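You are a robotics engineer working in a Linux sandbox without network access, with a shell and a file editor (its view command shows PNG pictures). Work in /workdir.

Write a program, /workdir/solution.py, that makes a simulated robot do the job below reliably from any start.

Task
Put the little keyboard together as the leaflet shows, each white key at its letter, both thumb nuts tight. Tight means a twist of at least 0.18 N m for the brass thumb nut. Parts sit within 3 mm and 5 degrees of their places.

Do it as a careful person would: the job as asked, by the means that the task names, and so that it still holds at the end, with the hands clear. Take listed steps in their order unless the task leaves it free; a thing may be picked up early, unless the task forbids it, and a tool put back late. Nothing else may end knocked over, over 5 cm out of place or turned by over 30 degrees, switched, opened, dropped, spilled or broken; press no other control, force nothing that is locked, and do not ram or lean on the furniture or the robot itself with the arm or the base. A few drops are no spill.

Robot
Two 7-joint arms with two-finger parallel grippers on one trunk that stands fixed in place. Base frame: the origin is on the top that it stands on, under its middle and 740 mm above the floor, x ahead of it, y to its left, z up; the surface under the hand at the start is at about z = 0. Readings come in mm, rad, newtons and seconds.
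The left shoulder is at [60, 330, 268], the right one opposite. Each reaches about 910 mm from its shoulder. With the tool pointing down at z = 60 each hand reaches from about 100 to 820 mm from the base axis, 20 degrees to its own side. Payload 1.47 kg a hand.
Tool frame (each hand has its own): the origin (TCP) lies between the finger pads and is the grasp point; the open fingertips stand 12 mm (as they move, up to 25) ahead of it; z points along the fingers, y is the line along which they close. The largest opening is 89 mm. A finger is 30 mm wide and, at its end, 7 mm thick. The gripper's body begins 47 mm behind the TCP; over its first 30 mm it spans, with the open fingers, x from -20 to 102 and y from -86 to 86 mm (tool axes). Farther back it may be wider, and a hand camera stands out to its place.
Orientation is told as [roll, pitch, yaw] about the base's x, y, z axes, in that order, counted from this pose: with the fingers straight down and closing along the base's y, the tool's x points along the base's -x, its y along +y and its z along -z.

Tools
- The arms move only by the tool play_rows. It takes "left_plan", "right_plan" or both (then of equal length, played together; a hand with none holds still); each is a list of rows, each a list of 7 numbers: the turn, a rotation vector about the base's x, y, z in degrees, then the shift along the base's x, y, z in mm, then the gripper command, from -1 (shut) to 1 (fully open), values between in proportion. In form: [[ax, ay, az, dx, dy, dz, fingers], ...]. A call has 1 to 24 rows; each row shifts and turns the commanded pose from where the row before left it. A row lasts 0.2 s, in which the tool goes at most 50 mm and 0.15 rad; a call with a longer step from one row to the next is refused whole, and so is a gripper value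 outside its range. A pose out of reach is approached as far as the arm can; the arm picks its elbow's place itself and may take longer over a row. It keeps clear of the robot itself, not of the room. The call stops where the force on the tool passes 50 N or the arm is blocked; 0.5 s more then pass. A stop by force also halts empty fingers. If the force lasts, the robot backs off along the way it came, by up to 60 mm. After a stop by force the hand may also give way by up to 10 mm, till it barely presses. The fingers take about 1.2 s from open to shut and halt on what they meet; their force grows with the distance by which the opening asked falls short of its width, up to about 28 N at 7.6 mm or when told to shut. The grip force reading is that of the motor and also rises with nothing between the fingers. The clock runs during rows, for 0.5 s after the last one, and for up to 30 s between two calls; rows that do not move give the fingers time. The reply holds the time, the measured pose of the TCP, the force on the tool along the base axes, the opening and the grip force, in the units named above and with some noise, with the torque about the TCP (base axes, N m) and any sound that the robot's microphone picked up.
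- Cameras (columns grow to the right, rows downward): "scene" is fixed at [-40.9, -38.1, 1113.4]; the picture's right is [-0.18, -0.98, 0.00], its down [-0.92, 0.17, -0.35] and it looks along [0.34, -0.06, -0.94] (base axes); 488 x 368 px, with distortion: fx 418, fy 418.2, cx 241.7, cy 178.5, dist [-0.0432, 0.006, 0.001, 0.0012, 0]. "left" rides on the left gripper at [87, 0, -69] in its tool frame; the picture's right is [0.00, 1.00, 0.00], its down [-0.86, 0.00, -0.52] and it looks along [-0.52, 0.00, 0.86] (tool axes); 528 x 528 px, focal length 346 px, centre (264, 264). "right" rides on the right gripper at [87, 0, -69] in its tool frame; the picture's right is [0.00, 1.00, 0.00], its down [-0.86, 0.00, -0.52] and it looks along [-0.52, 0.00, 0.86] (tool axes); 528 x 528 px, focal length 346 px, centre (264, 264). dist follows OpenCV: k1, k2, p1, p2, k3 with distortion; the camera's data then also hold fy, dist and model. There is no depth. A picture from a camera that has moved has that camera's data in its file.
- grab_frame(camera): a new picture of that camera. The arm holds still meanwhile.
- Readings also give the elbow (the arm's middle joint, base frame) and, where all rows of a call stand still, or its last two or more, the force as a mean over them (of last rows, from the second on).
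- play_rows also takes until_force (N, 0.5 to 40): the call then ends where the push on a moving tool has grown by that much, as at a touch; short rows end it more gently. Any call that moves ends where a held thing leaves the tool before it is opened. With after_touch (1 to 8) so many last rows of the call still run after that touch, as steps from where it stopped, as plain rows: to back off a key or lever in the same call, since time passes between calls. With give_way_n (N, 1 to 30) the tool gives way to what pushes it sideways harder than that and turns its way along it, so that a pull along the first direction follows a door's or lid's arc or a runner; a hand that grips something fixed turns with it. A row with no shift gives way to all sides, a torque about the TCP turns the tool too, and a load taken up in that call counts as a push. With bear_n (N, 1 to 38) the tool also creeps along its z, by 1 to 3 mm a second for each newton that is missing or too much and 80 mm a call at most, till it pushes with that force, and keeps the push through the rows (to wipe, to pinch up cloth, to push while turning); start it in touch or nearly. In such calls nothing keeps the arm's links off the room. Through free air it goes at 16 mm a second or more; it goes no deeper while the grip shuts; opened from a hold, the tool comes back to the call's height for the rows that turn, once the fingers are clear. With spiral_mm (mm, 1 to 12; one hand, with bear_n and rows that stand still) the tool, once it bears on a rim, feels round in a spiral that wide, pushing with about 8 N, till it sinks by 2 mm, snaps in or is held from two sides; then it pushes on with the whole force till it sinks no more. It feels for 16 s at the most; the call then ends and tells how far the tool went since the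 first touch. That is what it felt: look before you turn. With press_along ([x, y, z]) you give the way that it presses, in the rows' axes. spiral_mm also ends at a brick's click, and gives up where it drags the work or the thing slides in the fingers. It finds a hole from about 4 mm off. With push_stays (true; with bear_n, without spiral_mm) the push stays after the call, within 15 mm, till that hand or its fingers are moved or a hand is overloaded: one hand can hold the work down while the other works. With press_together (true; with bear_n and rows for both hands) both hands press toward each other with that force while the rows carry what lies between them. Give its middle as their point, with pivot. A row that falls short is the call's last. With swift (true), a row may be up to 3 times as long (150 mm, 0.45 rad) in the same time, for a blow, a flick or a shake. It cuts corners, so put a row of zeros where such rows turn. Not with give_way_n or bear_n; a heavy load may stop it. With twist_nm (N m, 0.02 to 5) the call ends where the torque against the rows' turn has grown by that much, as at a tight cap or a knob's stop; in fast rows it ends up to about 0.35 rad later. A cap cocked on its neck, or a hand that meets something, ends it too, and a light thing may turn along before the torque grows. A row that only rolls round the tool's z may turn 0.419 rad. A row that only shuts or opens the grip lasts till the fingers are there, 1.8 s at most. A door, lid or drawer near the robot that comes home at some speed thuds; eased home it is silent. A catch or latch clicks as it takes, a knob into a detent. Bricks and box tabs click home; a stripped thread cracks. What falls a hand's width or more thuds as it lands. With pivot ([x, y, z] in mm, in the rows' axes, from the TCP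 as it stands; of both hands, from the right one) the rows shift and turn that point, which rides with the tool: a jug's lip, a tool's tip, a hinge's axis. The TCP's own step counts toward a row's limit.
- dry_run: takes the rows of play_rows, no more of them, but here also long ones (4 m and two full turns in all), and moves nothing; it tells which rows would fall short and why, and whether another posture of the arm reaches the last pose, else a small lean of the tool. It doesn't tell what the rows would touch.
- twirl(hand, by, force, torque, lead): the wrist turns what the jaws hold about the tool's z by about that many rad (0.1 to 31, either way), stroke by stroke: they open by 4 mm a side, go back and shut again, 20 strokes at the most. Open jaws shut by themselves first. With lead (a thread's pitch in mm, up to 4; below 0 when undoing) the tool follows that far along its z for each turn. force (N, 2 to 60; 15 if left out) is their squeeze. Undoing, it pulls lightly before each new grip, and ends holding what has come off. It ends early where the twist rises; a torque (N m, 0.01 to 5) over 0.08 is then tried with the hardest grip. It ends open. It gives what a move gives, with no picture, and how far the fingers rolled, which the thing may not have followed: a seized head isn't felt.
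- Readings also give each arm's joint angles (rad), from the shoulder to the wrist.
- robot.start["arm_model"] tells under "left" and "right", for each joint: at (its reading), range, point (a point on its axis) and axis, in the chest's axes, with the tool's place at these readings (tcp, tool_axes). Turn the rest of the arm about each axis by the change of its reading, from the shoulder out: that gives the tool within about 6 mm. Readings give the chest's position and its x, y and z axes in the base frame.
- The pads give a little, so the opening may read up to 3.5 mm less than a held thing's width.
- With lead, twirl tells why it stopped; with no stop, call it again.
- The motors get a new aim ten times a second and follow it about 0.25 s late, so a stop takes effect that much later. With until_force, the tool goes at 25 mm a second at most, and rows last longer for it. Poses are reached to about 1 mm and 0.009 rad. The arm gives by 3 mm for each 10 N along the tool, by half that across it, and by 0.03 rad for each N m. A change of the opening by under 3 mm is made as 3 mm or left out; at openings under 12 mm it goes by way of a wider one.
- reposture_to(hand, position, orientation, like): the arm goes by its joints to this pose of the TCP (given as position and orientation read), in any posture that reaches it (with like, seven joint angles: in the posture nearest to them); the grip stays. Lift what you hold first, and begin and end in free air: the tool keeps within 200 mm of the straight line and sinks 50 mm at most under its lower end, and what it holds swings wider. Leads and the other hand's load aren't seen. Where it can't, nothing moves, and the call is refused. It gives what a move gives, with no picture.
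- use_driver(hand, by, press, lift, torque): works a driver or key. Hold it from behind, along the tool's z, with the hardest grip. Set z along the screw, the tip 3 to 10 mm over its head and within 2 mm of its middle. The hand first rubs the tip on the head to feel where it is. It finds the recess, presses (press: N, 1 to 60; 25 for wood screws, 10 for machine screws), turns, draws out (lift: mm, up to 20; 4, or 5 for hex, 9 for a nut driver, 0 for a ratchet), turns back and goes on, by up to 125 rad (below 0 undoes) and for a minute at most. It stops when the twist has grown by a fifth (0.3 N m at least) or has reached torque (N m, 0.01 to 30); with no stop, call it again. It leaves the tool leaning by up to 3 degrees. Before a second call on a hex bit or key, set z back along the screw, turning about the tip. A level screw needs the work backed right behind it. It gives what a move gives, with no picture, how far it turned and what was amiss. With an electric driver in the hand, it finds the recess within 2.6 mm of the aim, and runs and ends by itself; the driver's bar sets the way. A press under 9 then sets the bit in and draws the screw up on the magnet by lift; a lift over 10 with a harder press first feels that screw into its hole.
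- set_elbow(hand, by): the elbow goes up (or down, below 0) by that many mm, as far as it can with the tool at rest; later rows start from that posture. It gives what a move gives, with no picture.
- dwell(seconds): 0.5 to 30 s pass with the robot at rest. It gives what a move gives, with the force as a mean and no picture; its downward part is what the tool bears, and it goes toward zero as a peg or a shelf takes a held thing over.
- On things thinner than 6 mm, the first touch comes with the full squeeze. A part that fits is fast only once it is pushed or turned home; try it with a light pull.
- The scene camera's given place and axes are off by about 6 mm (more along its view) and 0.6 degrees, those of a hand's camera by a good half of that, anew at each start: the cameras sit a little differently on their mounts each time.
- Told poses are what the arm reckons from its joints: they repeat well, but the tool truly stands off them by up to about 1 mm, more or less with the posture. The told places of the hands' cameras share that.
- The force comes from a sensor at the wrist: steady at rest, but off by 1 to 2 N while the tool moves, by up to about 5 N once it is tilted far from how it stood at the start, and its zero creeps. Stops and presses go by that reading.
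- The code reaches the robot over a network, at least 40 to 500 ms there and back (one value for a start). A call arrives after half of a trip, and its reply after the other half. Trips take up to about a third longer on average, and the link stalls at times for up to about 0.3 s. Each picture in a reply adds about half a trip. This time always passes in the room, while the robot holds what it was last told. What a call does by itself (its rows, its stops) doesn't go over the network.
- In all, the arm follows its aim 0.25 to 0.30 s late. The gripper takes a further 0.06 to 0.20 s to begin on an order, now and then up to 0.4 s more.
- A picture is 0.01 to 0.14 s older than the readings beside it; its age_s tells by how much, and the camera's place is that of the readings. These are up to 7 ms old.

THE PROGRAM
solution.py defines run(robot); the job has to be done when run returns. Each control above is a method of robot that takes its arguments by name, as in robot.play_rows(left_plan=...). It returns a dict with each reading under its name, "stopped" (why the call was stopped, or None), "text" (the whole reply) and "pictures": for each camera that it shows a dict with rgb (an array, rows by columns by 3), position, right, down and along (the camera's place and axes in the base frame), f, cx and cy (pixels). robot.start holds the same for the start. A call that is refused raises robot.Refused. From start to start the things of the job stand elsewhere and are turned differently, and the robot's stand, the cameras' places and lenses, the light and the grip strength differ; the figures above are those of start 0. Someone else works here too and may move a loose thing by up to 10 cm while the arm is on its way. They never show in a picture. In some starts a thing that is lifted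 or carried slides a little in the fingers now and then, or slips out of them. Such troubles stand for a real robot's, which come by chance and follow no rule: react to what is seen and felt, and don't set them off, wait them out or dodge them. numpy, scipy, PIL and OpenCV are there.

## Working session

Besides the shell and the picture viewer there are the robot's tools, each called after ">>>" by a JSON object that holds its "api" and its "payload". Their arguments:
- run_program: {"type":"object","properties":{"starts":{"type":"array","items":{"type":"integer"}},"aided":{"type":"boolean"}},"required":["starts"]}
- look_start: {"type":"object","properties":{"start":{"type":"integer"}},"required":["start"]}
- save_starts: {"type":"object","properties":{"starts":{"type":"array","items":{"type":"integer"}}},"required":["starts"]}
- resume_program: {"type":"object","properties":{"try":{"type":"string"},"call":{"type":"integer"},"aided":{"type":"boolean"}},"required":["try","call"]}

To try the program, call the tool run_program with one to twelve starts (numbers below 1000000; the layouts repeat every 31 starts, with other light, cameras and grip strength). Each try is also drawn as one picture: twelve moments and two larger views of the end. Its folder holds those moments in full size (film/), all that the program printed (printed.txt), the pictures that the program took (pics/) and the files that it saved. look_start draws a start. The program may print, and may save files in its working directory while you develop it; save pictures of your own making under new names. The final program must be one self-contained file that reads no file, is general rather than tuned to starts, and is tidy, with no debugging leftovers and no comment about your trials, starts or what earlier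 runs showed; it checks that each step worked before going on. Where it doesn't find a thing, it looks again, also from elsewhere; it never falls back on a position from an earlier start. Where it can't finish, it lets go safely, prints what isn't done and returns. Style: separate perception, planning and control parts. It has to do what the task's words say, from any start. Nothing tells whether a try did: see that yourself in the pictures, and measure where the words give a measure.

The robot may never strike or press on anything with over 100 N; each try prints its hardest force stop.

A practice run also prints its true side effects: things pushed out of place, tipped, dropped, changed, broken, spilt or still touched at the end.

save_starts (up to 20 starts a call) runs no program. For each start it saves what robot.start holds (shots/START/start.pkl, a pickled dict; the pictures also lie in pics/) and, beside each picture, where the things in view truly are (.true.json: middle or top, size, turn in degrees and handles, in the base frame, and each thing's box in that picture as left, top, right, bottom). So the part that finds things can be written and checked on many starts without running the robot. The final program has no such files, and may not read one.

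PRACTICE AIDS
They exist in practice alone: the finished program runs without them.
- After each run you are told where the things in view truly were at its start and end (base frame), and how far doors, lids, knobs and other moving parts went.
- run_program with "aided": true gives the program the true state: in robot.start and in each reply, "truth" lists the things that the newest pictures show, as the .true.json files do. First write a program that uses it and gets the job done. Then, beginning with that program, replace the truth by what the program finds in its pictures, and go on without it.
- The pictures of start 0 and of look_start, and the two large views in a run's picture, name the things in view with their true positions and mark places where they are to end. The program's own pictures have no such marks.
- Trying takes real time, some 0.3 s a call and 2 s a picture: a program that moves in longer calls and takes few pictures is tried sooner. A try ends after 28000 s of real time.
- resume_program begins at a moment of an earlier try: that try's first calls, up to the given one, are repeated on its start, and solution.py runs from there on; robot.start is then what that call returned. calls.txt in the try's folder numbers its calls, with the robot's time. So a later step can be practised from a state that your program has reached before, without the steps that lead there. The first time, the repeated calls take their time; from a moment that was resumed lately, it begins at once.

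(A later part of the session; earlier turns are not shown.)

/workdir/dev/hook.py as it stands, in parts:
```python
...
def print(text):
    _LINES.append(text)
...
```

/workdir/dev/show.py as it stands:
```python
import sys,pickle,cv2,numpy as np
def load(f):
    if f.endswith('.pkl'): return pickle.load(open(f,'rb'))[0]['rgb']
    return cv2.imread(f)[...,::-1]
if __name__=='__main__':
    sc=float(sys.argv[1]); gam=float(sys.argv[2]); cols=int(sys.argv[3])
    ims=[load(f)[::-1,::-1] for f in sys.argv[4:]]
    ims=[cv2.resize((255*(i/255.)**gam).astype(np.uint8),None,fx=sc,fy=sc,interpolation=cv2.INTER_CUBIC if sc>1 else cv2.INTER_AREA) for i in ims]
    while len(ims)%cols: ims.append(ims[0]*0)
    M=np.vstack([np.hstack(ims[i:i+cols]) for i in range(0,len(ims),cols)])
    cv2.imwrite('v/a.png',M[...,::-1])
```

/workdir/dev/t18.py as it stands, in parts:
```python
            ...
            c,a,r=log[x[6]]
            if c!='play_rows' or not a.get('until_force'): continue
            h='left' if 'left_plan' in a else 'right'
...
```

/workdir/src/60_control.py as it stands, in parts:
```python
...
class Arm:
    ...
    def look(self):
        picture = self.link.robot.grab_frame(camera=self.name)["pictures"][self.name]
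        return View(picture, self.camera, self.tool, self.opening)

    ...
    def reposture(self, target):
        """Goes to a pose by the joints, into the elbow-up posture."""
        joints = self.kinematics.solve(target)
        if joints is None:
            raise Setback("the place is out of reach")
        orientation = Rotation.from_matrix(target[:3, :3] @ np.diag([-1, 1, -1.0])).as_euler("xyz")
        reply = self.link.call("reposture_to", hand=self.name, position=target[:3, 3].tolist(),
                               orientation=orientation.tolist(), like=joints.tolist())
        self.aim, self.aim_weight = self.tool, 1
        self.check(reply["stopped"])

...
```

```bash
cd /workdir; sed -n 500,612p runs/016_start235/calls.txt | sed 's/ s / /; s/play_rows/p/; s/grab_frame/G/; s/reposture_to/R/' | tr '\n' ';'; ls runs/016_start235/pics/*.png | tail -62 | xargs -n1 basename | tr '\n' ' '
```

```text
500 743.6 R;501 745.2 p;502 746.2 p;503 746.3 G;504 748.6 p;505 750.2 p;506 751.5 p;507 752.9 p;508 755.2 R;509 755.3 G;510 756.3 p;511 756.4 G;512 757.3 p;513 759.8 p;514 759.9 G;515 760.0 G;516 761.0 p;517 761.1 G;518 762.0 p;519 763.5 p;520 763.6 G;521 763.8 G;522 764.7 p;523 764.8 G;524 766.5 p;525 768.1 p;526 768.2 G;527 768.3 G;528 769.3 p;529 769.4 G;530 770.4 p;531 771.8 p;532 771.9 G;533 772.1 G;534 773.0 p;535 773.1 G;536 774.1 p;537 775.7 p;538 775.8 G;539 775.9 G;540 776.9 p;541 777.0 G;542 778.0 p;543 779.6 p;544 779.7 G;545 781.8 p;546 783.2 p;547 784.3 R;548 785.5 p;549 788.3 p;550 789.7 p;551 790.8 p;552 791.8 p;553 794.0 R;554 795.8 p;555 795.9 G;556 797.2 R;557 797.3 G;558 799.9 R;559 801.5 p;560 802.5 p;561 802.6 G;562 805.1 p;563 806.7 p;564 807.9 p;565 809.1 p;566 810.3 R;567 810.4 G;568 811.4 p;569 811.5 G;570 812.4 p;571 814.4 p;572 814.5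 G;573 814.6 G;574 815.6 p;575 815.7 G;576 816.6 p;577 819.2 p;578 819.3 G;579 819.4 G;580 820.4 p;581 820.5 G;582 821.4 p;583 822.9 p;584 823.0 G;585 823.1 G;586 824.1 p;587 824.2 G;588 825.1 p;589 828.8 p;590 828.9 G;591 829.0 G;592 830.2 p;593 830.2 G;594 831.2 p;595 832.7 p;596 832.8 G;597 833.0 G;598 833.9 p;599 834.0 G;600 835.0 p;601 838.8 p;602 838.9 G;603 840.1 p;604 841.1 p;605 842.1 p;606 843.9 p;607 844.0 G;608 846.9 R;609 848.4 R;610 848.5 G;611 849.8 R;612 849.9 G;534_right.png 538_left.png 540_left.png 543_left.png 545_left.png 549_left.png 555_left.png 557_left.png 560_left.png 561_left.png 563_left.png 566_left.png 567_left.png 569_left.png 572_left.png 573_left.png 575_left.png 578_left.png 579_left.png 581_left.png 584_left.png 585_left.png 588_left.png 591_left.png 602_left.png 604_left.png 608_left.png 614_left.png 616_left.png 619_left.png 620_left.png 622_left.png 626_left.png 627_left.png 629_left.png 632_left.png 633_left.png 635_left.png 638_left.png 639_left.png 641_left.png 644_left.png 645_left.png 647_left.png 650_left.png 655_left.png 658_right.png 660_right.png 664_right.png 671_right.png 673_right.png 676_right.png 688_right.png 690_right.png 692_right.png 696_right.png 702_right.png 704_right.png 708_right.png 720_right.png 723_left.png 725_left.png 
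```

```bash
cd /workdir; P=runs/016_start235/pics; python3 dev/show.py 1 0.7 3 $P/557_left.png $P/560_left.png $P/566_left.png $P/619_left.png $P/638_left.png $P/650_left.png; python3 - <<'E'
import json,numpy as np
for n in (555,557,560,563,566,569,572,575,578,581,584,588,591,614,616,619,622,626,629,632,635,638,641,644,647,650):
    d=json.load(open(f'/workdir/runs/016_start235/pics/{n}_left.json'))
    r,dn,al,p=(np.array(d[k]) for k in('right','down','along','position'))
    x=-.856*dn-.517*al; z=-.517*dn+.856*al
    print(n,(p-87*x+69*z).round(1),'yaw %.4f'%np.arctan2(r[1],r[0]),'z',z[:2].round(4))
E
```

```text
555 [381.1 248.8 134. ] yaw 3.0660 z [-0.0012  0.0091]
557 [380.8 247.7 111.4] yaw 3.0653 z [-0.0008  0.005 ]
560 [381.2 247.7  93. ] yaw 3.0650 z [-0.0003  0.005 ]
563 [380.4 247.4 112.2] yaw 3.0649 z [-0.0062  0.0132]
566 [382.4 246.4 103. ] yaw 3.0642 z [-0.0052  0.0084]
569 [380.5 245.8 111.9] yaw 3.0638 z [-0.011  0.017]
572 [381.6 244.9 102.9] yaw 3.0636 z [-0.0075  0.0107]
575 [380.4 247.9 112.6] yaw 3.0715 z [-0.0068  0.0155]
578 [382.  247.1 102.4] yaw 3.0623 z [-0.0055  0.0148]
581 [380.2 243.5 112.3] yaw 3.0631 z [0.0001 0.0234]
584 [382.2 243.5 102.7] yaw 3.0717 z [-0.0009  0.0121]
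588 [380.1 247.1 111.8] yaw 3.0713 z [0.0051 0.0207]
591 [381.8 247.4 102.7] yaw 3.0628 z [-0.0009  0.0183]
614 [381.  248.8 134.8] yaw 3.0692 z [-0.0002  0.0037]
616 [381.1 247.1 111.7] yaw 3.0694 z [-0.0002  0.003 ]
619 [380.6 248.   97.3] yaw 3.0595 z [ 0.0024 -0.0048]
622 [380.5 247.2 112.4] yaw 3.0722 z [0.002  0.0176]
626 [381.2 247.7  92.8] yaw 3.0725 z [0.0076 0.0121]
629 [380.5 245.6 112.7] yaw 3.0724 z [0.0076 0.0121]
632 [381.8 246.2 103.8] yaw 3.0645 z [0.0011 0.01  ]
635 [380.5 247.6 113.2] yaw 3.0724 z [0.0093 0.0131]
638 [381.1 247.5  81. ] yaw 3.0658 z [0.0081 0.0154]
641 [380.3 244.7 112.4] yaw 3.0673 z [-0.0036  0.0191]
644 [381.2 244.6 103.3] yaw 3.0763 z [0.0023 0.0162]
647 [381.3 247.2 113. ] yaw 3.0679 z [0.0024 0.0182]
650 [380.6 247.1  75.3] yaw 3.0677 z [0.013  0.0193]
```

View /workdir/v/a.png

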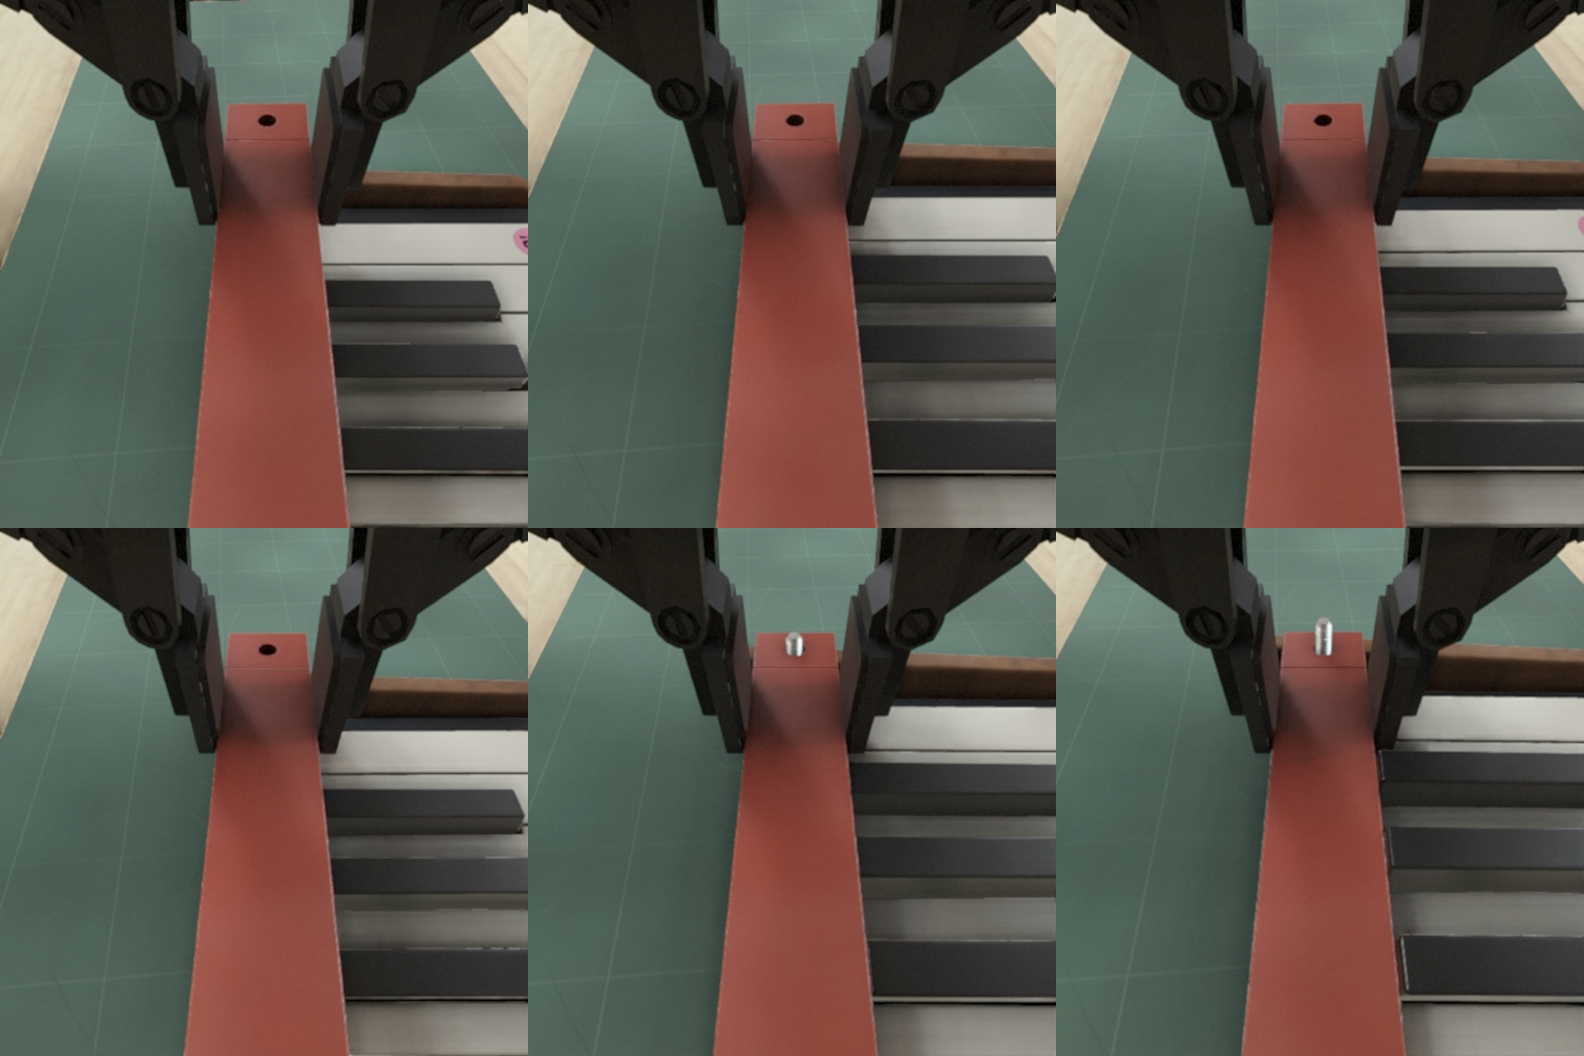

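```bash
cd /workdir; cat > dev/t22.py <<'E'
import pickle,glob,numpy as np,sys
np.set_printoptions(suppress=True,linewidth=200,precision=1)
for d in sorted(glob.glob('/workdir/runs/%s*'%sys.argv[1])):
    try: start,log,notes=pickle.load(open(d+'/log.pkl','rb'))
    except Exception: continue
    for n in notes:
        if n[0]=='down' and sys.argv[2] in n[1]:
            c,a,r=log[n[6]-1]; h='left' if 'left_plan' in a else 'right'
            k=n[6]-2
            while 'left_position' not in log[k][2]: k-=1
            r0=log[k][2]
            print(d[-13:],n[6],h[0],n[1][-7:],'d',n[4][:3],(n[4][3:]*1000).round(),'F',np.array(r[h+'_contact_force'])-r0[h+'_contact_force'],'T',((np.array(r[h+'_torque'])-r0[h+'_torque'])*100).round(),(r['stopped'] or '')[:int(sys.argv[3])])
E
python3 dev/t22.py 01[2345] cover 0; python3 - <<'E'
import pickle,glob
start,log,notes=pickle.load(open(glob.glob('/workdir/runs/013_start209')[0]+'/log.pkl','rb'))
for n in notes:
    if n[0]=='down' and 'cover' in n[1]:
        print(log[n[6]-1][2]['text']); break
E
```

```text
/012_start155 460 r e cover d [-0.1 -0.2  6.2] [ 6. -1.  7.] F [ 0.5 -1.  -0.2] T [-8.  5.  0.] 
/012_start155 468 r e cover d [ 0.3 -0.5 -0.5] [ 1. -1. -2.] F [-0.5  0.3  1. ] T [-4. -5.  6.] 
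/012_start160 630 r e cover d [ 0.9 -0.7 27.1] [ 2. -4.  1.] F [-0.2 -0.3 -0.3] T [-1.  6.  1.] 
/012_start160 638 r e cover d [-0.2 -0.6  0.9] [-7. -2. -3.] F [-0.2 -0.1  0.3] T [ 1. -3.  0.] 
/012_start164 483 r e cover d [0.2 0.4 0.6] [-3.  1.  5.] F [ 0.  -0.2  2.7] T [5. 4. 1.] 
/012_start167 465 r e cover d [ 0.3 -0.2 27.6] [-3.  4. -2.] F [0.2 0.1 0.2] T [-3.  1. -1.] 
/012_start167 473 r e cover d [ 0.4 -0.2 -0.4] [-1.  1.  0.] F [-0.9  0.1  0.4] T [-3.  2. 14.] 
/012_start169 458 r e cover d [ 0.   0.2 29.2] [ 4. -4.  3.] F [0.1 0.1 0.3] T [-4.  3.  1.] 
/012_start169 466 r e cover d [ 0.3 -0.9 28.2] [ 1.  0. -2.] F [-0.2  0.   0.1] T [-1. -3.  1.] 
/012_start169 474 r e cover d [ 0.4  0.5 28.7] [2. 7. 7.] F [-0.4 -0.1  1. ] T [-3. -2.  0.] 
/012_start169 502 r e cover d [ 0.7 -0.6  0. ] [ 3. -3.  4.] F [-0.1  0.3  1.4] T [-2.  3. -1.] 
/012_start185 459 r e cover d [0.6 0.5 0.2] [-1. -3.  1.] F [-0.5  0.5  3.8] T [-16.  -1.  -6.] 
/013_start187 434 l e cover d [ 0.7 -0.4 -0.1] [1. 1. 1.] F [0.  0.7 1.4] T [-7.  4.  0.] 
/013_start190 497 l e cover d [-0.2 -0.2 -0. ] [ 1.  2. -0.] F [0.4 0.2 0.7] T [-6.  5.  1.] 
/013_start191 507 r e cover d [1.5 0.  0.2] [ 3. -1.  0.] F [-0.4 -0.4  2.2] T [-6.  3. -2.] 
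/013_start195 461 r e cover d [-0.  -0.1  0.3] [-3. -3.  2.] F [0.4 0.5 1.3] T [-11.  -1.  -1.] 
/013_start196 517 l e cover d [ 0.6  0.7 -0.1] [ 1. -6.  0.] F [-0.3  0.1  1.5] T [-3. -5.  0.] 
/013_start198 441 r e cover d [-0.1 -0.3 -0.4] [2. 1. 3.] F [ 0.1 -0.3  0.4] T [ 6. -3. -3.] 
/013_start201 461 l e cover d [0.  0.1 0.4] [ 7. -3. -4.] F [-0.1 -0.4  2.3] T [30.  3.  3.] 
/013_start207 489 l e cover d [-0.5 -0.2  0.2] [ 3.  4. -1.] F [ 0.1 -0.4  2. ] T [42.  1.  2.] 
/013_start209 519 r e cover d [ 0.5  0.7 28.3] [4. 3. 7.] F [-0.3  0.1  2. ] T [-3. -4.  1.] 
/013_start209 525 r e cover d [ 0.8 -0.1 27.9] [1. 1. 2.] F [-1.  -0.4  3. ] T [49. -1.  9.] 
/013_start209 531 r e cover d [ 0.6  0.4 27.7] [ 2. -4. -6.] F [0.2 0.3 1.1] T [-4.  8. -1.] 
/013_start209 537 r e cover d [ 0.8  0.  27.5] [2. 3. 2.] F [0.  0.  1.3] T [1. 1. 0.] 
/013_start209 543 r e cover d [ 0.1  0.4 27. ] [ 2. -3.  1.] F [-1.2 -0.4  3.4] T [-18.   2.  -3.] 
/013_start209 571 r e cover d [ 0.3  0.5 28. ] [-0.  3.  3.] F [0.2 0.  0.7] T [ 2.  3. -1.] 
/013_start209 577 r e cover d [ 0.7  0.4 27.6] [ 1. -5.  1.] F [-0.7 -1.   2.8] T [-4. -1. -3.] 
/013_start209 583 r e cover d [ 0.7 -0.2 27.4] [-0. -4.  1.] F [-0.2  0.2  2.2] T [-16.   8.  -2.] 
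/013_start209 589 r e cover d [ 0.3 -0.3 27.1] [1. 4. 3.] F [ 0.2 -0.1  1.3] T [-8.  1.  1.] 
/013_start209 595 r e cover d [ 0.6 -0.  26.7] [ 0.  3. -4.] F [-0.3 -0.4  1.6] T [11.  2.  3.] 
/013_start209 623 r e cover d [ 0.5 -0.9 -0. ] [-5.  2. -4.] F [-0.4 -2.7  0.7] T [-12.   1.   3.] 
/013_start211 425 r e cover d [-0.6  0.1  9.4] [-10.  -1.  -4.] F [-0.1  0.5  2.2] T [-4.  0. -4.] 
/013_start211 431 r e cover d [ 0.1  0.  27.5] [-0.  2.  1.] F [ 0.   0.2 -0.1] T [-3. -2.  1.] 
/013_start211 437 r e cover d [-0.  -0.   1.2] [-6. -2.  3.] F [ 0.3 -0.5  0.2] T [0. 3. 7.] 
/013_start214 473 l e cover d [-0.1 -0.3  0.1] [ 1. -4. -3.] F [0.  0.4 0.8] T [-4.  1.  1.] 
014_start1017 550 r e cover d [-0.4  0.4 -0.1] [-3.  1.  4.] F [-0.2 -0.4  2. ] T [-4.  4. -1.] 
015_start1024 607 l e cover d [-0.4 -0.6 -0.7] [ 4. -2.  1.] F [1.1 0.2 0.3] T [-3. -2.  4.] 
015_start1027 645 l e cover d [ 0.3  0.7 -0.5] [ 1. -7. -0.] F [1.1 0.6 2.7] T [-14.  -3.   3.] 
015_start1031 564 l e cover d [-0.2 -0.1  0.3] [ 1.  1. -0.] F [-0.8  0.6  3.1] T [-6. -2. -2.] 
015_start1035 633 l e cover d [-0.4 -0.7 17.5] [ 5.  1. -1.] F [ 0.2 -1.6 -0.5] T [-4.  0.  0.] 
015_start1035 639 l e cover d [-0.3 -0.5 12.3] [-5. -1.  1.] F [ 0.  -2.3 -0.8] T [-23.   1.  -1.] 
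015_start1035 645 l e cover d [ 0.8 -0.9  0.5] [ 0. -1. -3.] F [-0.7  1.   3.3] T [-9.  5.  3.] 
015_start1037 527 r e cover d [0.1 0.1 0.6] [-2.  2.  0.] F [ 0.1 -0.4  0. ] T [5. 3. 2.] 
015_start1044 894 l e cover d [ 1.2 -0.4 15.4] [-3. -0.  4.] F [0.1 0.8 1.4] T [-9.  4. -1.] 
015_start1044 900 l e cover d [ 1.  -0.7 15.3] [-5. -3.  1.] F [-0.4  0.8  0.7] T [-8. -1. -1.] 
015_start1044 906 l e cover d [ 0.6 -1.2 15.2] [-1.  3. -8.] F [-0.6  0.5  1.7] T [-8. -1. -2.] 
015_start1044 912 l e cover d [ 0.7 -0.4 14.9] [-6. -2.  1.] F [0.1 0.5 1. ] T [-4.  2.  0.] 
015_start1044 918 l e cover d [ 1.4 -1.  15.2] [-2. -6.  2.] F [-0.4  0.7  1.5] T [-8.  0.  0.] 
015_start1044 924 l e cover d [ 1.1 -0.1 15. ] [-6. -2.  1.] F [0.  0.5 1.6] T [-3.  4. -1.] 
015_start1044 972 l e cover d [ 0.7  0.3 11.2] [-2. -1. -0.] F [0.3 0.  0.4] T [-1.  2.  4.] 
015_start1046 651 r e cover d [-0.2 -0.5 -0.2] [ 3. -2. -3.] F [ 0.4 -2.4  0.4] T [ 0.  3. -2.] 
t: 922.4
left_position: [314.4, 387.9, 280.1]
left_orientation: [-0.002, 0.002, -2.92]
left_contact_force: [0.4, 0.1, 0.5]
left_torque: [-0.02, 0.06, -0.01]
left_opening: 88.8
left_grip_force: 0.1
left_joint angles: [-0.216, -0.77, -0.005, 2.529, -0.005, 1.381, 0.003]
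left_elbow: [-103.0, 295.0, 515.1]
right_position: [515.4, -257.5, 102.2]
right_orientation: [-0.004, 0.004, -1.56]
right_contact_force: [-0.4, -0.2, 0.5]
right_torque: [-0.05, -0.03, 0.0]
right_opening: 31.4
right_grip_force: 27.8
right_joint angles: [0.161, 0.155, -0.005, 2.244, 0.007, 0.745, -1.431]
right_elbow: [156.1, -315.0, 549.1]
right joints allow a turn about the tool's z of: [4.538, -1.571]
chest position: [0.0, 0.1, 268.0]
chest axes: [[1.0, 0.0, 0.0], [0.0, 1.0, 0.0], [0.0, 0.0, 1.0]]
stopped in row 5 (right hand): the force on the tool changed by as much as was asked; the commanded pose now lies on the row's line, as far along as the tool got
```

```bash
cd /workdir
python3 - <<'E'
import pickle,glob,numpy as np
for d in sorted(glob.glob('/workdir/runs/01[2345]*')):
    try: start,log,notes=pickle.load(open(d+'/log.pkl','rb'))
    except Exception: continue
    for i,(c,a,r) in enumerate(log):
        if 'spiral_mm' in a:
            h='left' if 'left_plan' in a else 'right'
            print(d[-13:],i,'dt %.1f'%(r['t']-log[i-1][2]['t']),r['text'].split('chest axes')[1].split('\n',1)[1][:420])
            for k in range(i-1,i+5):
                q=log[k][2]
                if h+'_position' in q: print('    ',log[k][0],q[h+'_position'],q[h+'_contact_force'],q[h+'_opening'],(q['stopped'] or '')[:30])
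E
```

```text
/012_start160 662 dt 5.9 stops so far: 1, the hardest at 60 N
stopped in row 2 (right hand): it sank and bears again, or is held from two sides; the commanded pose is now the measured one
     play_rows [516.2, -174.7, 101.5] [0.2, -0.7, 0.5] 25.6 stopped in row 4 (right hand):
     play_rows [514.2, -175.8, 95.0] [1.0, -0.6, 0.4] 25.3 stopped in row 2 (right hand):
     play_rows [514.2, -175.8, 95.0] [0.3, -0.6, -0.1] 31.4 
     play_rows [514.2, -175.8, 94.9] [0.3, -0.5, -0.1] 36.5 
     play_rows [515.4, -176.4, 93.3] [0.4, -0.5, -0.1] 36.5 
/012_start169 526 dt 4.4 stopped in row 2 (right hand): it sank and bears again, or is held from two sides; the commanded pose is now the measured one
     play_rows [514.3, -75.7, 98.8] [-1.3, -0.3, 0.3] 25.6 stopped in row 4 (right hand):
     play_rows [513.7, -77.8, 92.8] [-0.5, 0.5, 0.6] 25.2 stopped in row 2 (right hand):
     play_rows [513.7, -77.9, 92.8] [-0.9, 0.0, -0.1] 31.6 
     play_rows [513.7, -77.8, 92.8] [-0.7, 0.0, -0.2] 35.6 
     play_rows [514.5, -77.3, 92.7] [-1.1, 0.0, -0.4] 35.6 
/013_start191 531 dt 4.4 stopped in row 2 (right hand): it sank and bears again, or is held from two sides; the commanded pose is now the measured one
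     play_rows [512.8, -175.6, 98.4] [-1.1, -1.2, 0.3] 25.1 stopped in row 4 (right hand):
     play_rows [513.4, -176.9, 92.8] [0.1, -0.6, 0.5] 25.1 stopped in row 2 (right hand):
     play_rows [513.3, -176.9, 92.7] [-1.1, -1.0, -0.5] 31.3 
     play_rows [513.3, -176.9, 92.7] [-1.0, -0.9, -0.6] 36.5 
     play_rows [513.1, -175.7, 92.7] [-0.7, -0.9, -0.4] 36.5 
/013_start198 465 dt 4.9 stopped in row 2 (right hand): it sank and bears again, or is held from two sides; the commanded pose is now the measured one
     play_rows [465.2, -24.8, 101.4] [-0.7, -0.6, 0.5] 25.8 stopped in row 5 (right hand):
     play_rows [464.9, -26.7, 95.2] [-0.2, 0.0, 0.6] 25.8 stopped in row 2 (right hand):
     play_rows [464.9, -26.7, 95.1] [-0.5, -0.8, 0.2] 31.9 
     play_rows [464.9, -26.7, 95.1] [-0.5, -0.8, 0.1] 36.1 
     play_rows [463.9, -25.3, 92.7] [-0.5, -0.7, 0.2] 36.1 
/013_start207 513 dt 5.6 stopped in row 2 (left hand): it sank and bears again, or is held from two sides; the commanded pose is now the measured one
     play_rows [518.1, 223.9, 97.3] [0.2, 0.4, -0.2] 25.6 stopped in row 5 (left hand): 
     play_rows [515.0, 222.3, 91.2] [0.9, 0.6, 0.2] 25.3 stopped in row 2 (left hand): 
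     play_rows [515.0, 222.3, 91.2] [0.1, 0.3, -0.5] 31.7 
     play_rows [515.0, 222.3, 91.2] [0.0, 0.3, -0.5] 35.2 
     play_rows [515.5, 223.5, 90.0] [0.2, 0.2, -0.3] 35.2 
/013_start207 543 dt 3.0 stopped in row 2 (left hand): it sank and bears again, or is held from two sides; the commanded pose is now the measured one
     play_rows [514.1, 8.6, 97.4] [-0.6, 0.8, -0.2] 25.9 stopped in row 4 (left hand): 
     play_rows [513.5, 8.8, 91.9] [-0.3, 0.4, 0.0] 25.9 stopped in row 2 (left hand): 
     play_rows [513.5, 8.7, 91.8] [-0.2, 0.6, -0.1] 32.0 
     play_rows [513.5, 8.7, 91.8] [-0.1, 0.6, -0.3] 36.0 
     play_rows [513.5, 8.8, 91.8] [-0.2, 0.5, -0.2] 36.0 
/013_start209 676 dt 3.5 stopped in row 2 (right hand): it sank and bears again, or is held from two sides; the commanded pose is now the measured one
     play_rows [515.3, -289.6, 99.4] [-0.9, -0.8, -0.3] 25.9 stopped in row 5 (right hand):
     play_rows [514.6, -290.6, 93.7] [0.0, -1.3, 0.1] 25.9 stopped in row 2 (right hand):
     play_rows [514.5, -290.6, 93.7] [-0.4, -0.5, -0.6] 31.8 
     play_rows [514.5, -290.6, 93.6] [-0.4, -0.6, -0.4] 35.9 
     play_rows [514.5, -289.7, 93.2] [-0.4, -0.5, -0.4] 35.9 
/013_start211 461 dt 7.1 stopped in row 2 (right hand): it sank and bears again, or is held from two sides; the commanded pose is now the measured one
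     play_rows [404.8, -224.2, 98.0] [-0.3, 0.1, -0.1] 25.3 stopped in row 4 (right hand):
     play_rows [404.4, -224.5, 92.9] [0.2, 1.0, 1.1] 25.3 stopped in row 2 (right hand):
     play_rows [404.3, -224.5, 92.8] [0.0, 0.5, 0.4] 31.2 
     play_rows [404.4, -224.5, 92.8] [-0.1, 0.5, 0.4] 36.3 
     play_rows [404.7, -224.4, 92.9] [-0.1, 0.4, 0.6] 36.3 
/013_start214 497 dt 6.7 stopped in row 2 (left hand): it sank and bears again, or is held from two sides; the commanded pose is now the measured one
     play_rows [515.9, 273.5, 97.6] [-0.6, -0.3, 0.5] 26.0 stopped in row 5 (left hand): 
     play_rows [514.8, 273.1, 92.8] [0.3, 0.1, 1.1] 26.0 stopped in row 2 (left hand): 
     play_rows [514.8, 273.1, 92.7] [-0.3, -0.2, 0.4] 32.0 
     play_rows [514.7, 273.1, 92.7] [-0.2, -0.2, 0.3] 36.0 
     play_rows [514.8, 273.2, 92.7] [-0.3, -0.3, 0.3] 36.0 
```

```bash
cd /workdir; cp solution.py dev/final_016.py; cat > solution.py <<'E'
def run(robot):
    def show(tag, r):
        print(tag, r["t"], r["right_position"], r["right_orientation"], r["right_contact_force"], r["right_opening"], r["stopped"], "|", r["text"].split("chest axes")[1].split("\n", 1)[-1][:300])
    show("start", robot.start)
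    z = [0] * 6
    show("spiral", robot.play_rows(right_plan=[z + [-1]] * 2, bear_n=6, spiral_mm=5))
    show("open", robot.play_rows(right_plan=[z + [2 * 31.5 / 89 - 1]] * 2))
    f = 2 * 36 / 89 - 1
    show("open", robot.play_rows(right_plan=[z + [f]] * 2))
    show("feel", robot.play_rows(right_plan=[[0, 0, 0, 1, 1.5, -2.3, f]], until_force=5))
    show("still", robot.play_rows(right_plan=[z + [f]] * 2))
E
```

```text
(no output)
```

>>> {"api": "resume_program", "payload": {"try": "016_start234", "call": 512}}

```text
start 234: the program ran to its end; ended at 888 s after 5 calls; force stops 0; side effects: none; picture: runs/017_start234/film.png
truly, at the start (base frame, mm): keyboard chassis middle [445.0, -50.0, 40.0], turned -90.0 degrees; low c white key middle [501.0, 289.0, 20.0], turned -88.0 degrees; d white key middle [321.0, 233.0, 20.0], turned -92.0 degrees; e white key middle [501.0, 177.0, 20.0], turned -89.0 degrees; f white key middle [294.0, 384.0, 20.0], turned 103.0 degrees; g white key middle [321.0, 177.0, 20.0], turned -88.0 degrees; a white key middle [501.0, 233.0, 20.0], turned -92.0 degrees; b white key middle [321.0, 289.0, 20.0], turned -89.0 degrees; high c white key middle [469.0, 412.0, 18.0], turned -119.0 degrees; black key middle [493.0, -265.0, 26.0], turned -88.0 degrees; black key middle [493.0, -310.0, 26.0], turned -91.0 degrees; black key middle [527.0, -384.0, 26.0], turned 173.0 degrees; black key middle [580.0, -401.0, 26.0], turned -166.0 degrees; black key middle [451.0, -457.0, 26.0], turned -105.0 degrees; pitch wheel middle [340.0, -380.0, 36.0], turned -155.0 degrees; modulation wheel middle [408.0, -294.0, 36.0], turned -15.0 degrees
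truly, at the end (base frame, mm): keyboard chassis middle [445.0, -50.0, 40.0], turned -90.0 degrees; low c white key middle [447.0, -1.0, 38.0], turned -90.0 degrees; d white key middle [447.0, -25.0, 38.0], turned -90.0 degrees; e white key middle [448.0, -49.0, 38.0], turned -90.0 degrees; f white key middle [447.0, -72.0, 38.0], turned -90.0 degrees; g white key middle [447.0, -95.0, 38.0], turned -90.0 degrees; a white key middle [447.0, -119.0, 38.0], turned -90.0 degrees; b white key middle [448.0, -143.0, 38.0], turned -90.0 degrees; high c white key middle [447.0, -166.0, 38.0], turned -90.0 degrees; black key middle [471.0, -40.0, 44.0], turned -90.0 degrees; black key middle [471.0, -134.0, 44.0], turned -90.0 degrees; black key middle [472.0, -108.0, 44.0], turned -90.0 degrees; black key middle [470.0, -11.0, 44.0], turned -90.0 degrees; pitch wheel middle [406.0, 82.0, 53.0], turned -90.0 degrees; modulation wheel middle [405.0, 45.0, 53.0], turned -90.0 degrees; hinge cover middle [515.0, -84.0, 48.0], turned 90.0 degrees
start 865.8 [515.7, -190.7, 99.8] [0.005, -0.014, -2.618] [1.1, -0.6, 0.1] 25.2 stopped in row 5 (right hand): the force on the tool changed by as much as was asked; the commanded pose now lies on the row's line, as far along as the tool got | stopped in row 5 (right hand): the force on the tool changed by as much as was asked; the commanded pose now lies on the row's line, as far along as the tool got
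spiral 883.4 [515.2, -190.8, 94.5] [0.0, 0.002, -2.616] [0.6, -1.0, 8.7] 25.2 None | : [[1.0, 0.0, 0.0001], [0.0, 1.0, -0.0001], [-0.0001, 0.0001, 1.0]]
open 885.1 [515.2, -190.8, 94.4] [0.0, 0.002, -2.616] [1.3, -0.8, 0.7] 31.2 None | : [[1.0, 0.0, 0.0], [0.0, 1.0, 0.0], [0.0, 0.0, 1.0]]
open 886.3 [515.2, -190.8, 94.4] [0.0, 0.002, -2.616] [1.2, -0.9, 0.6] 36.3 None | : [[1.0, 0.0, 0.0], [0.0, 1.0, 0.0], [0.0, 0.0, 1.0]]
feel 887.1 [514.4, -189.9, 86.5] [0.0, 0.002, -2.616] [1.1, -0.8, 0.6] 36.3 None | : [[1.0, 0.0, 0.0], [0.0, 1.0, 0.0], [0.0, 0.0, 1.0]]
still 888.1 [514.4, -190.1, 86.7] [0.0, 0.002, -2.616] [1.1, -0.9, 0.6] 36.3 None | : [[1.0, 0.0, 0.0], [0.0, 1.0, 0.0], [0.0, 0.0, 1.0]]
```

```bash
cd /workdir; cp dev/final_016.py solution.py; grep -n "^def \|^class \|    def " src/30_perception.py; sed -n '/^def find_in_hand/,$p' src/30_perception.py
```

```text
32:class Camera:
35:    def __init__(self):
41:class View:
44:    def __init__(self, picture, camera, tool, opening):
57:    def refresh(self):
66:    def balanced(self):
69:    def paint(self, name):
78:    def like_paint(self, name):
87:    def like_sticker(self, letter):
97:    def scale(self, point):
101:    def local(self, points):
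104:    def project(self, points):
108:    def silhouette(self, solids, where):
115:    def shows(self, points, obstacles=()):
127:    def sample(self, image, points):
133:class Edges:
136:    def __init__(self, view, points, tangents, where):
142:    def __len__(self):
145:    def profiles(self, image, offsets):
151:    def find_edges(self, reach):
164:    def gradients(self):
171:class Outline(Edges):
174:    def __init__(self, view, shape, where, obstacles=()):
188:def robust_step(jacobian, offsets, weights, scale, stiffness, pull):
198:def fit(shape, where, views, obstacles, slack, reaches, axes=np.eye(3)):
226:def support(shape, where, views, obstacles):
241:def best_of(trials):
246:def learn_colours(camera, views, chassis):
248:    def colours(points):
263:def find_fingers(camera, views):
278:def calibrate(camera, views, chassis):
307:class Plan:
310:    def __init__(self, low, high, cell):
315:    def layers(self, views, images, height):
321:    def mosaic(self, views, images, height):
325:    def read(self, image, points):
329:    def match(self, image, pattern, radius, headings):
340:def redness(view):
345:def find_chassis(views):
347:    def rails(x, y):
365:def find_board(views):
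367:    def mat(x, y):
378:def patch_pattern(length, width):
380:    def pattern(x, y):
390:def letter_at(ring, views, obstacles, least):
400:def paint_share(part, where, views, obstacles):
408:def sticker_agreement(part, where, views, obstacles):
424:class EdgeMap:
429:    def __init__(self, view, plan, height):
438:    def cells(self, points):
443:    def trace(self, shape, where):
451:    def erase(self, shape, where):
455:    def ask_for(self, paint):
459:    def matches(self, shape, where, headings, count):
482:class Bench:
485:    def __init__(self):
490:    def things(self, but=None):
495:    def things_near(self, point, but=None):
499:    def obstacles(self, but=None):
502:    def set_seated(self, part, where):
508:    def swap_twins(self, part):
514:    def board_margin(self, points):
518:    def on_chassis(self, points):
521:    def settled(self, part, where, tipping=0.4):
533:    def patches(self, part, views, plan, count):
563:    def tested(self, part, guess, views, level_reaches, free_reaches):
579:    def improved(self, part, trial, views):
591:    def search(self, part, views, plan, guesses=(), least=BELIEVABLE):
608:    def believe(part, trials, least):
618:    def search_all(self, views):
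625:    def search_assembly(self, part, views):
641:    def whole_plan(self):
645:    def locate(self, part, views):
660:    def still_there(self, part, earlier, view):
678:    def fit_chassis(self, guesses, views, obstacles, reaches):
680:        def best(poses):
693:    def track_chassis(self, views, obstacles=()):
697:    def relocate_chassis(self, view, obstacles):
705:    def sits(self, part, views):
716:def find_in_hand(part, expected, view, obstacles=()):
725:    def tested(slide, sink, swivel, slack):
def find_in_hand(part, expected, view, obstacles=()):
    """A held part's pose in the tool frame; between the pads it can only slide and swivel.

    One view tells little of depth, so the part is taken not to have slid unless the view says so.
    """
    pads = shift(z=fingertip(view.opening) - 5)
    swivels = part.axis is None or abs(expected[1, :3] @ part.axis) < 0.9
    firm, loose = (2, 0.5, 0.1, 0.02, 0.005, 0.006), (2, 0.5, 2, 0.02, 0.1 if swivels else 0.002, 0.006)

    def tested(slide, sink, swivel, slack):
        guess = view.tool @ pads @ turn(Y * swivel) @ inverse(pads) @ shift(slide, 0, sink) @ expected
        where = fit(part.shape, guess, [view], obstacles, slack, (2.5, 1.5, 0.8, 0.5), view.tool[:3, :3])
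        moved = difference(inverse(view.tool @ pads) @ where @ inverse(expected) @ pads, np.eye(4))
        doubt = 0.09 * (slack is loose) + 0.01 * min(np.linalg.norm(moved[:3]), 10) + 0.1 * abs(moved[4])
        return support(part.shape, where, [view], obstacles) - doubt, where

    trials = [tested(0, 0, 0, firm), tested(0, 0, 0, loose)]
    for angles in ((0,), (-0.1, 0.1), (-0.2, 0.2), (-0.33, 0.33), (-0.48, 0.48))[:5 if swivels else 1]:
        enough, slides = (0.67, range(-12, 13, 3)) if any(angles) else (0.72, range(-24, 25, 3))
        if best_of(trials)[0] < enough:
            trials += [tested(*way, loose) for way in itertools.product(slides, (-3, 0, 3, 6), angles)]
    belief, where = best_of(trials)
    note("inhand", part.name, belief, where, part, difference(inverse(view.tool) @ where, expected))  #DEV
    return inverse(view.tool) @ where if belief > 0.4 else None
```

```bash
cd /workdir; cat > solution.py <<'E'
def run(robot):
    def show(tag, r):
        print(tag, r["t"], r["right_position"], r["right_contact_force"], r["right_opening"], (r["stopped"] or "")[27:70])
    z = [0] * 6
    show("spiral", robot.play_rows(right_plan=[z + [-1]] * 2, bear_n=6, spiral_mm=5))
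    show("up20", robot.play_rows(right_plan=[[0, 0, 0, 0, 0, 10, -1]] * 2, until_force=15))
    show("aside", robot.play_rows(right_plan=[[0, 0, 0, 1.5, 0.5, 0, -1]], until_force=15))
    show("bear", robot.play_rows(right_plan=[z + [-1]] * 14, bear_n=6))
    show("tiny", robot.play_rows(right_plan=[[0, 0, 0, 0, 0, 0.3, -1]], until_force=5))
    show("up20", robot.play_rows(right_plan=[[0, 0, 0, 0, 0, 10, -1]] * 2, until_force=15))
    show("spiral", robot.play_rows(right_plan=[z + [-1]] * 2, bear_n=6, spiral_mm=3))
    f = 2 * 36 / 89 - 1
    show("open", robot.play_rows(right_plan=[z + [f]] * 2))
    show("up5", robot.play_rows(right_plan=[[0, 0, 0, 0, 0, 5, f]], until_force=5))
E
```

```text
(no output)
```

>>> {"api": "resume_program", "payload": {"try": "016_start234", "call": 512}}

```text
start 234: the program ran to its end; ended at 900 s after 9 calls; force stops 0; side effects: none; picture: runs/018_start234/film.png
truly, at the start (base frame, mm): keyboard chassis middle [445.0, -50.0, 40.0], turned -90.0 degrees; low c white key middle [501.0, 289.0, 20.0], turned -88.0 degrees; d white key middle [321.0, 233.0, 20.0], turned -92.0 degrees; e white key middle [501.0, 177.0, 20.0], turned -89.0 degrees; f white key middle [294.0, 384.0, 20.0], turned 103.0 degrees; g white key middle [321.0, 177.0, 20.0], turned -88.0 degrees; a white key middle [501.0, 233.0, 20.0], turned -92.0 degrees; b white key middle [321.0, 289.0, 20.0], turned -89.0 degrees; high c white key middle [469.0, 412.0, 18.0], turned -119.0 degrees; black key middle [493.0, -265.0, 26.0], turned -88.0 degrees; black key middle [493.0, -310.0, 26.0], turned -91.0 degrees; black key middle [527.0, -384.0, 26.0], turned 173.0 degrees; black key middle [580.0, -401.0, 26.0], turned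 -166.0 degrees; black key middle [451.0, -457.0, 26.0], turned -105.0 degrees; pitch wheel middle [340.0, -380.0, 36.0], turned -155.0 degrees; modulation wheel middle [408.0, -294.0, 36.0], turned -15.0 degrees
truly, at the end (base frame, mm): keyboard chassis middle [443.0, -51.0, 40.0], turned -91.0 degrees; low c white key middle [446.0, -2.0, 38.0], turned -91.0 degrees; d white key middle [446.0, -26.0, 38.0], turned -91.0 degrees; e white key middle [446.0, -49.0, 38.0], turned -91.0 degrees; f white key middle [445.0, -73.0, 38.0], turned -91.0 degrees; g white key middle [445.0, -96.0, 38.0], turned -91.0 degrees; a white key middle [444.0, -120.0, 38.0], turned -91.0 degrees; b white key middle [445.0, -144.0, 38.0], turned -91.0 degrees; high c white key middle [444.0, -167.0, 38.0], turned -91.0 degrees; black key middle [469.0, -41.0, 44.0], turned -91.0 degrees; black key middle [468.0, -135.0, 44.0], turned -91.0 degrees; black key middle [469.0, -110.0, 44.0], turned -91.0 degrees; black key middle [469.0, -12.0, 44.0], turned -91.0 degrees; pitch wheel middle [406.0, 82.0, 53.0], turned -91.0 degrees; modulation wheel middle [404.0, 45.0, 53.0], turned -91.0 degrees; hinge cover middle [513.0, -86.0, 48.0], turned 89.0 degrees
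spiral 883.4 [515.2, -190.8, 94.5] [0.6, -1.0, 8.7] 25.2 
up20 884.7 [513.2, -191.5, 108.8] [1.3, -0.8, 0.0] 25.2 
aside 885.5 [514.3, -191.2, 108.2] [1.4, -0.7, 0.1] 25.2 
bear 888.9 [514.5, -191.3, 94.5] [-1.7, -1.7, 4.2] 25.2 
tiny 890.0 [514.5, -191.3, 94.5] [0.8, -1.0, 0.6] 25.2 d): the force on the tool changed by as muc
up20 891.4 [514.7, -191.2, 113.8] [1.4, -0.8, 0.0] 25.2 
spiral 897.9 [511.8, -192.7, 94.0] [1.8, -1.0, 0.7] 25.2 d): it sank and bears again, or is held fro
open 899.3 [511.8, -192.6, 94.0] [1.0, -0.8, 0.5] 36.3 
up5 900.0 [511.4, -192.9, 99.6] [1.2, -0.8, 0.5] 36.3
```

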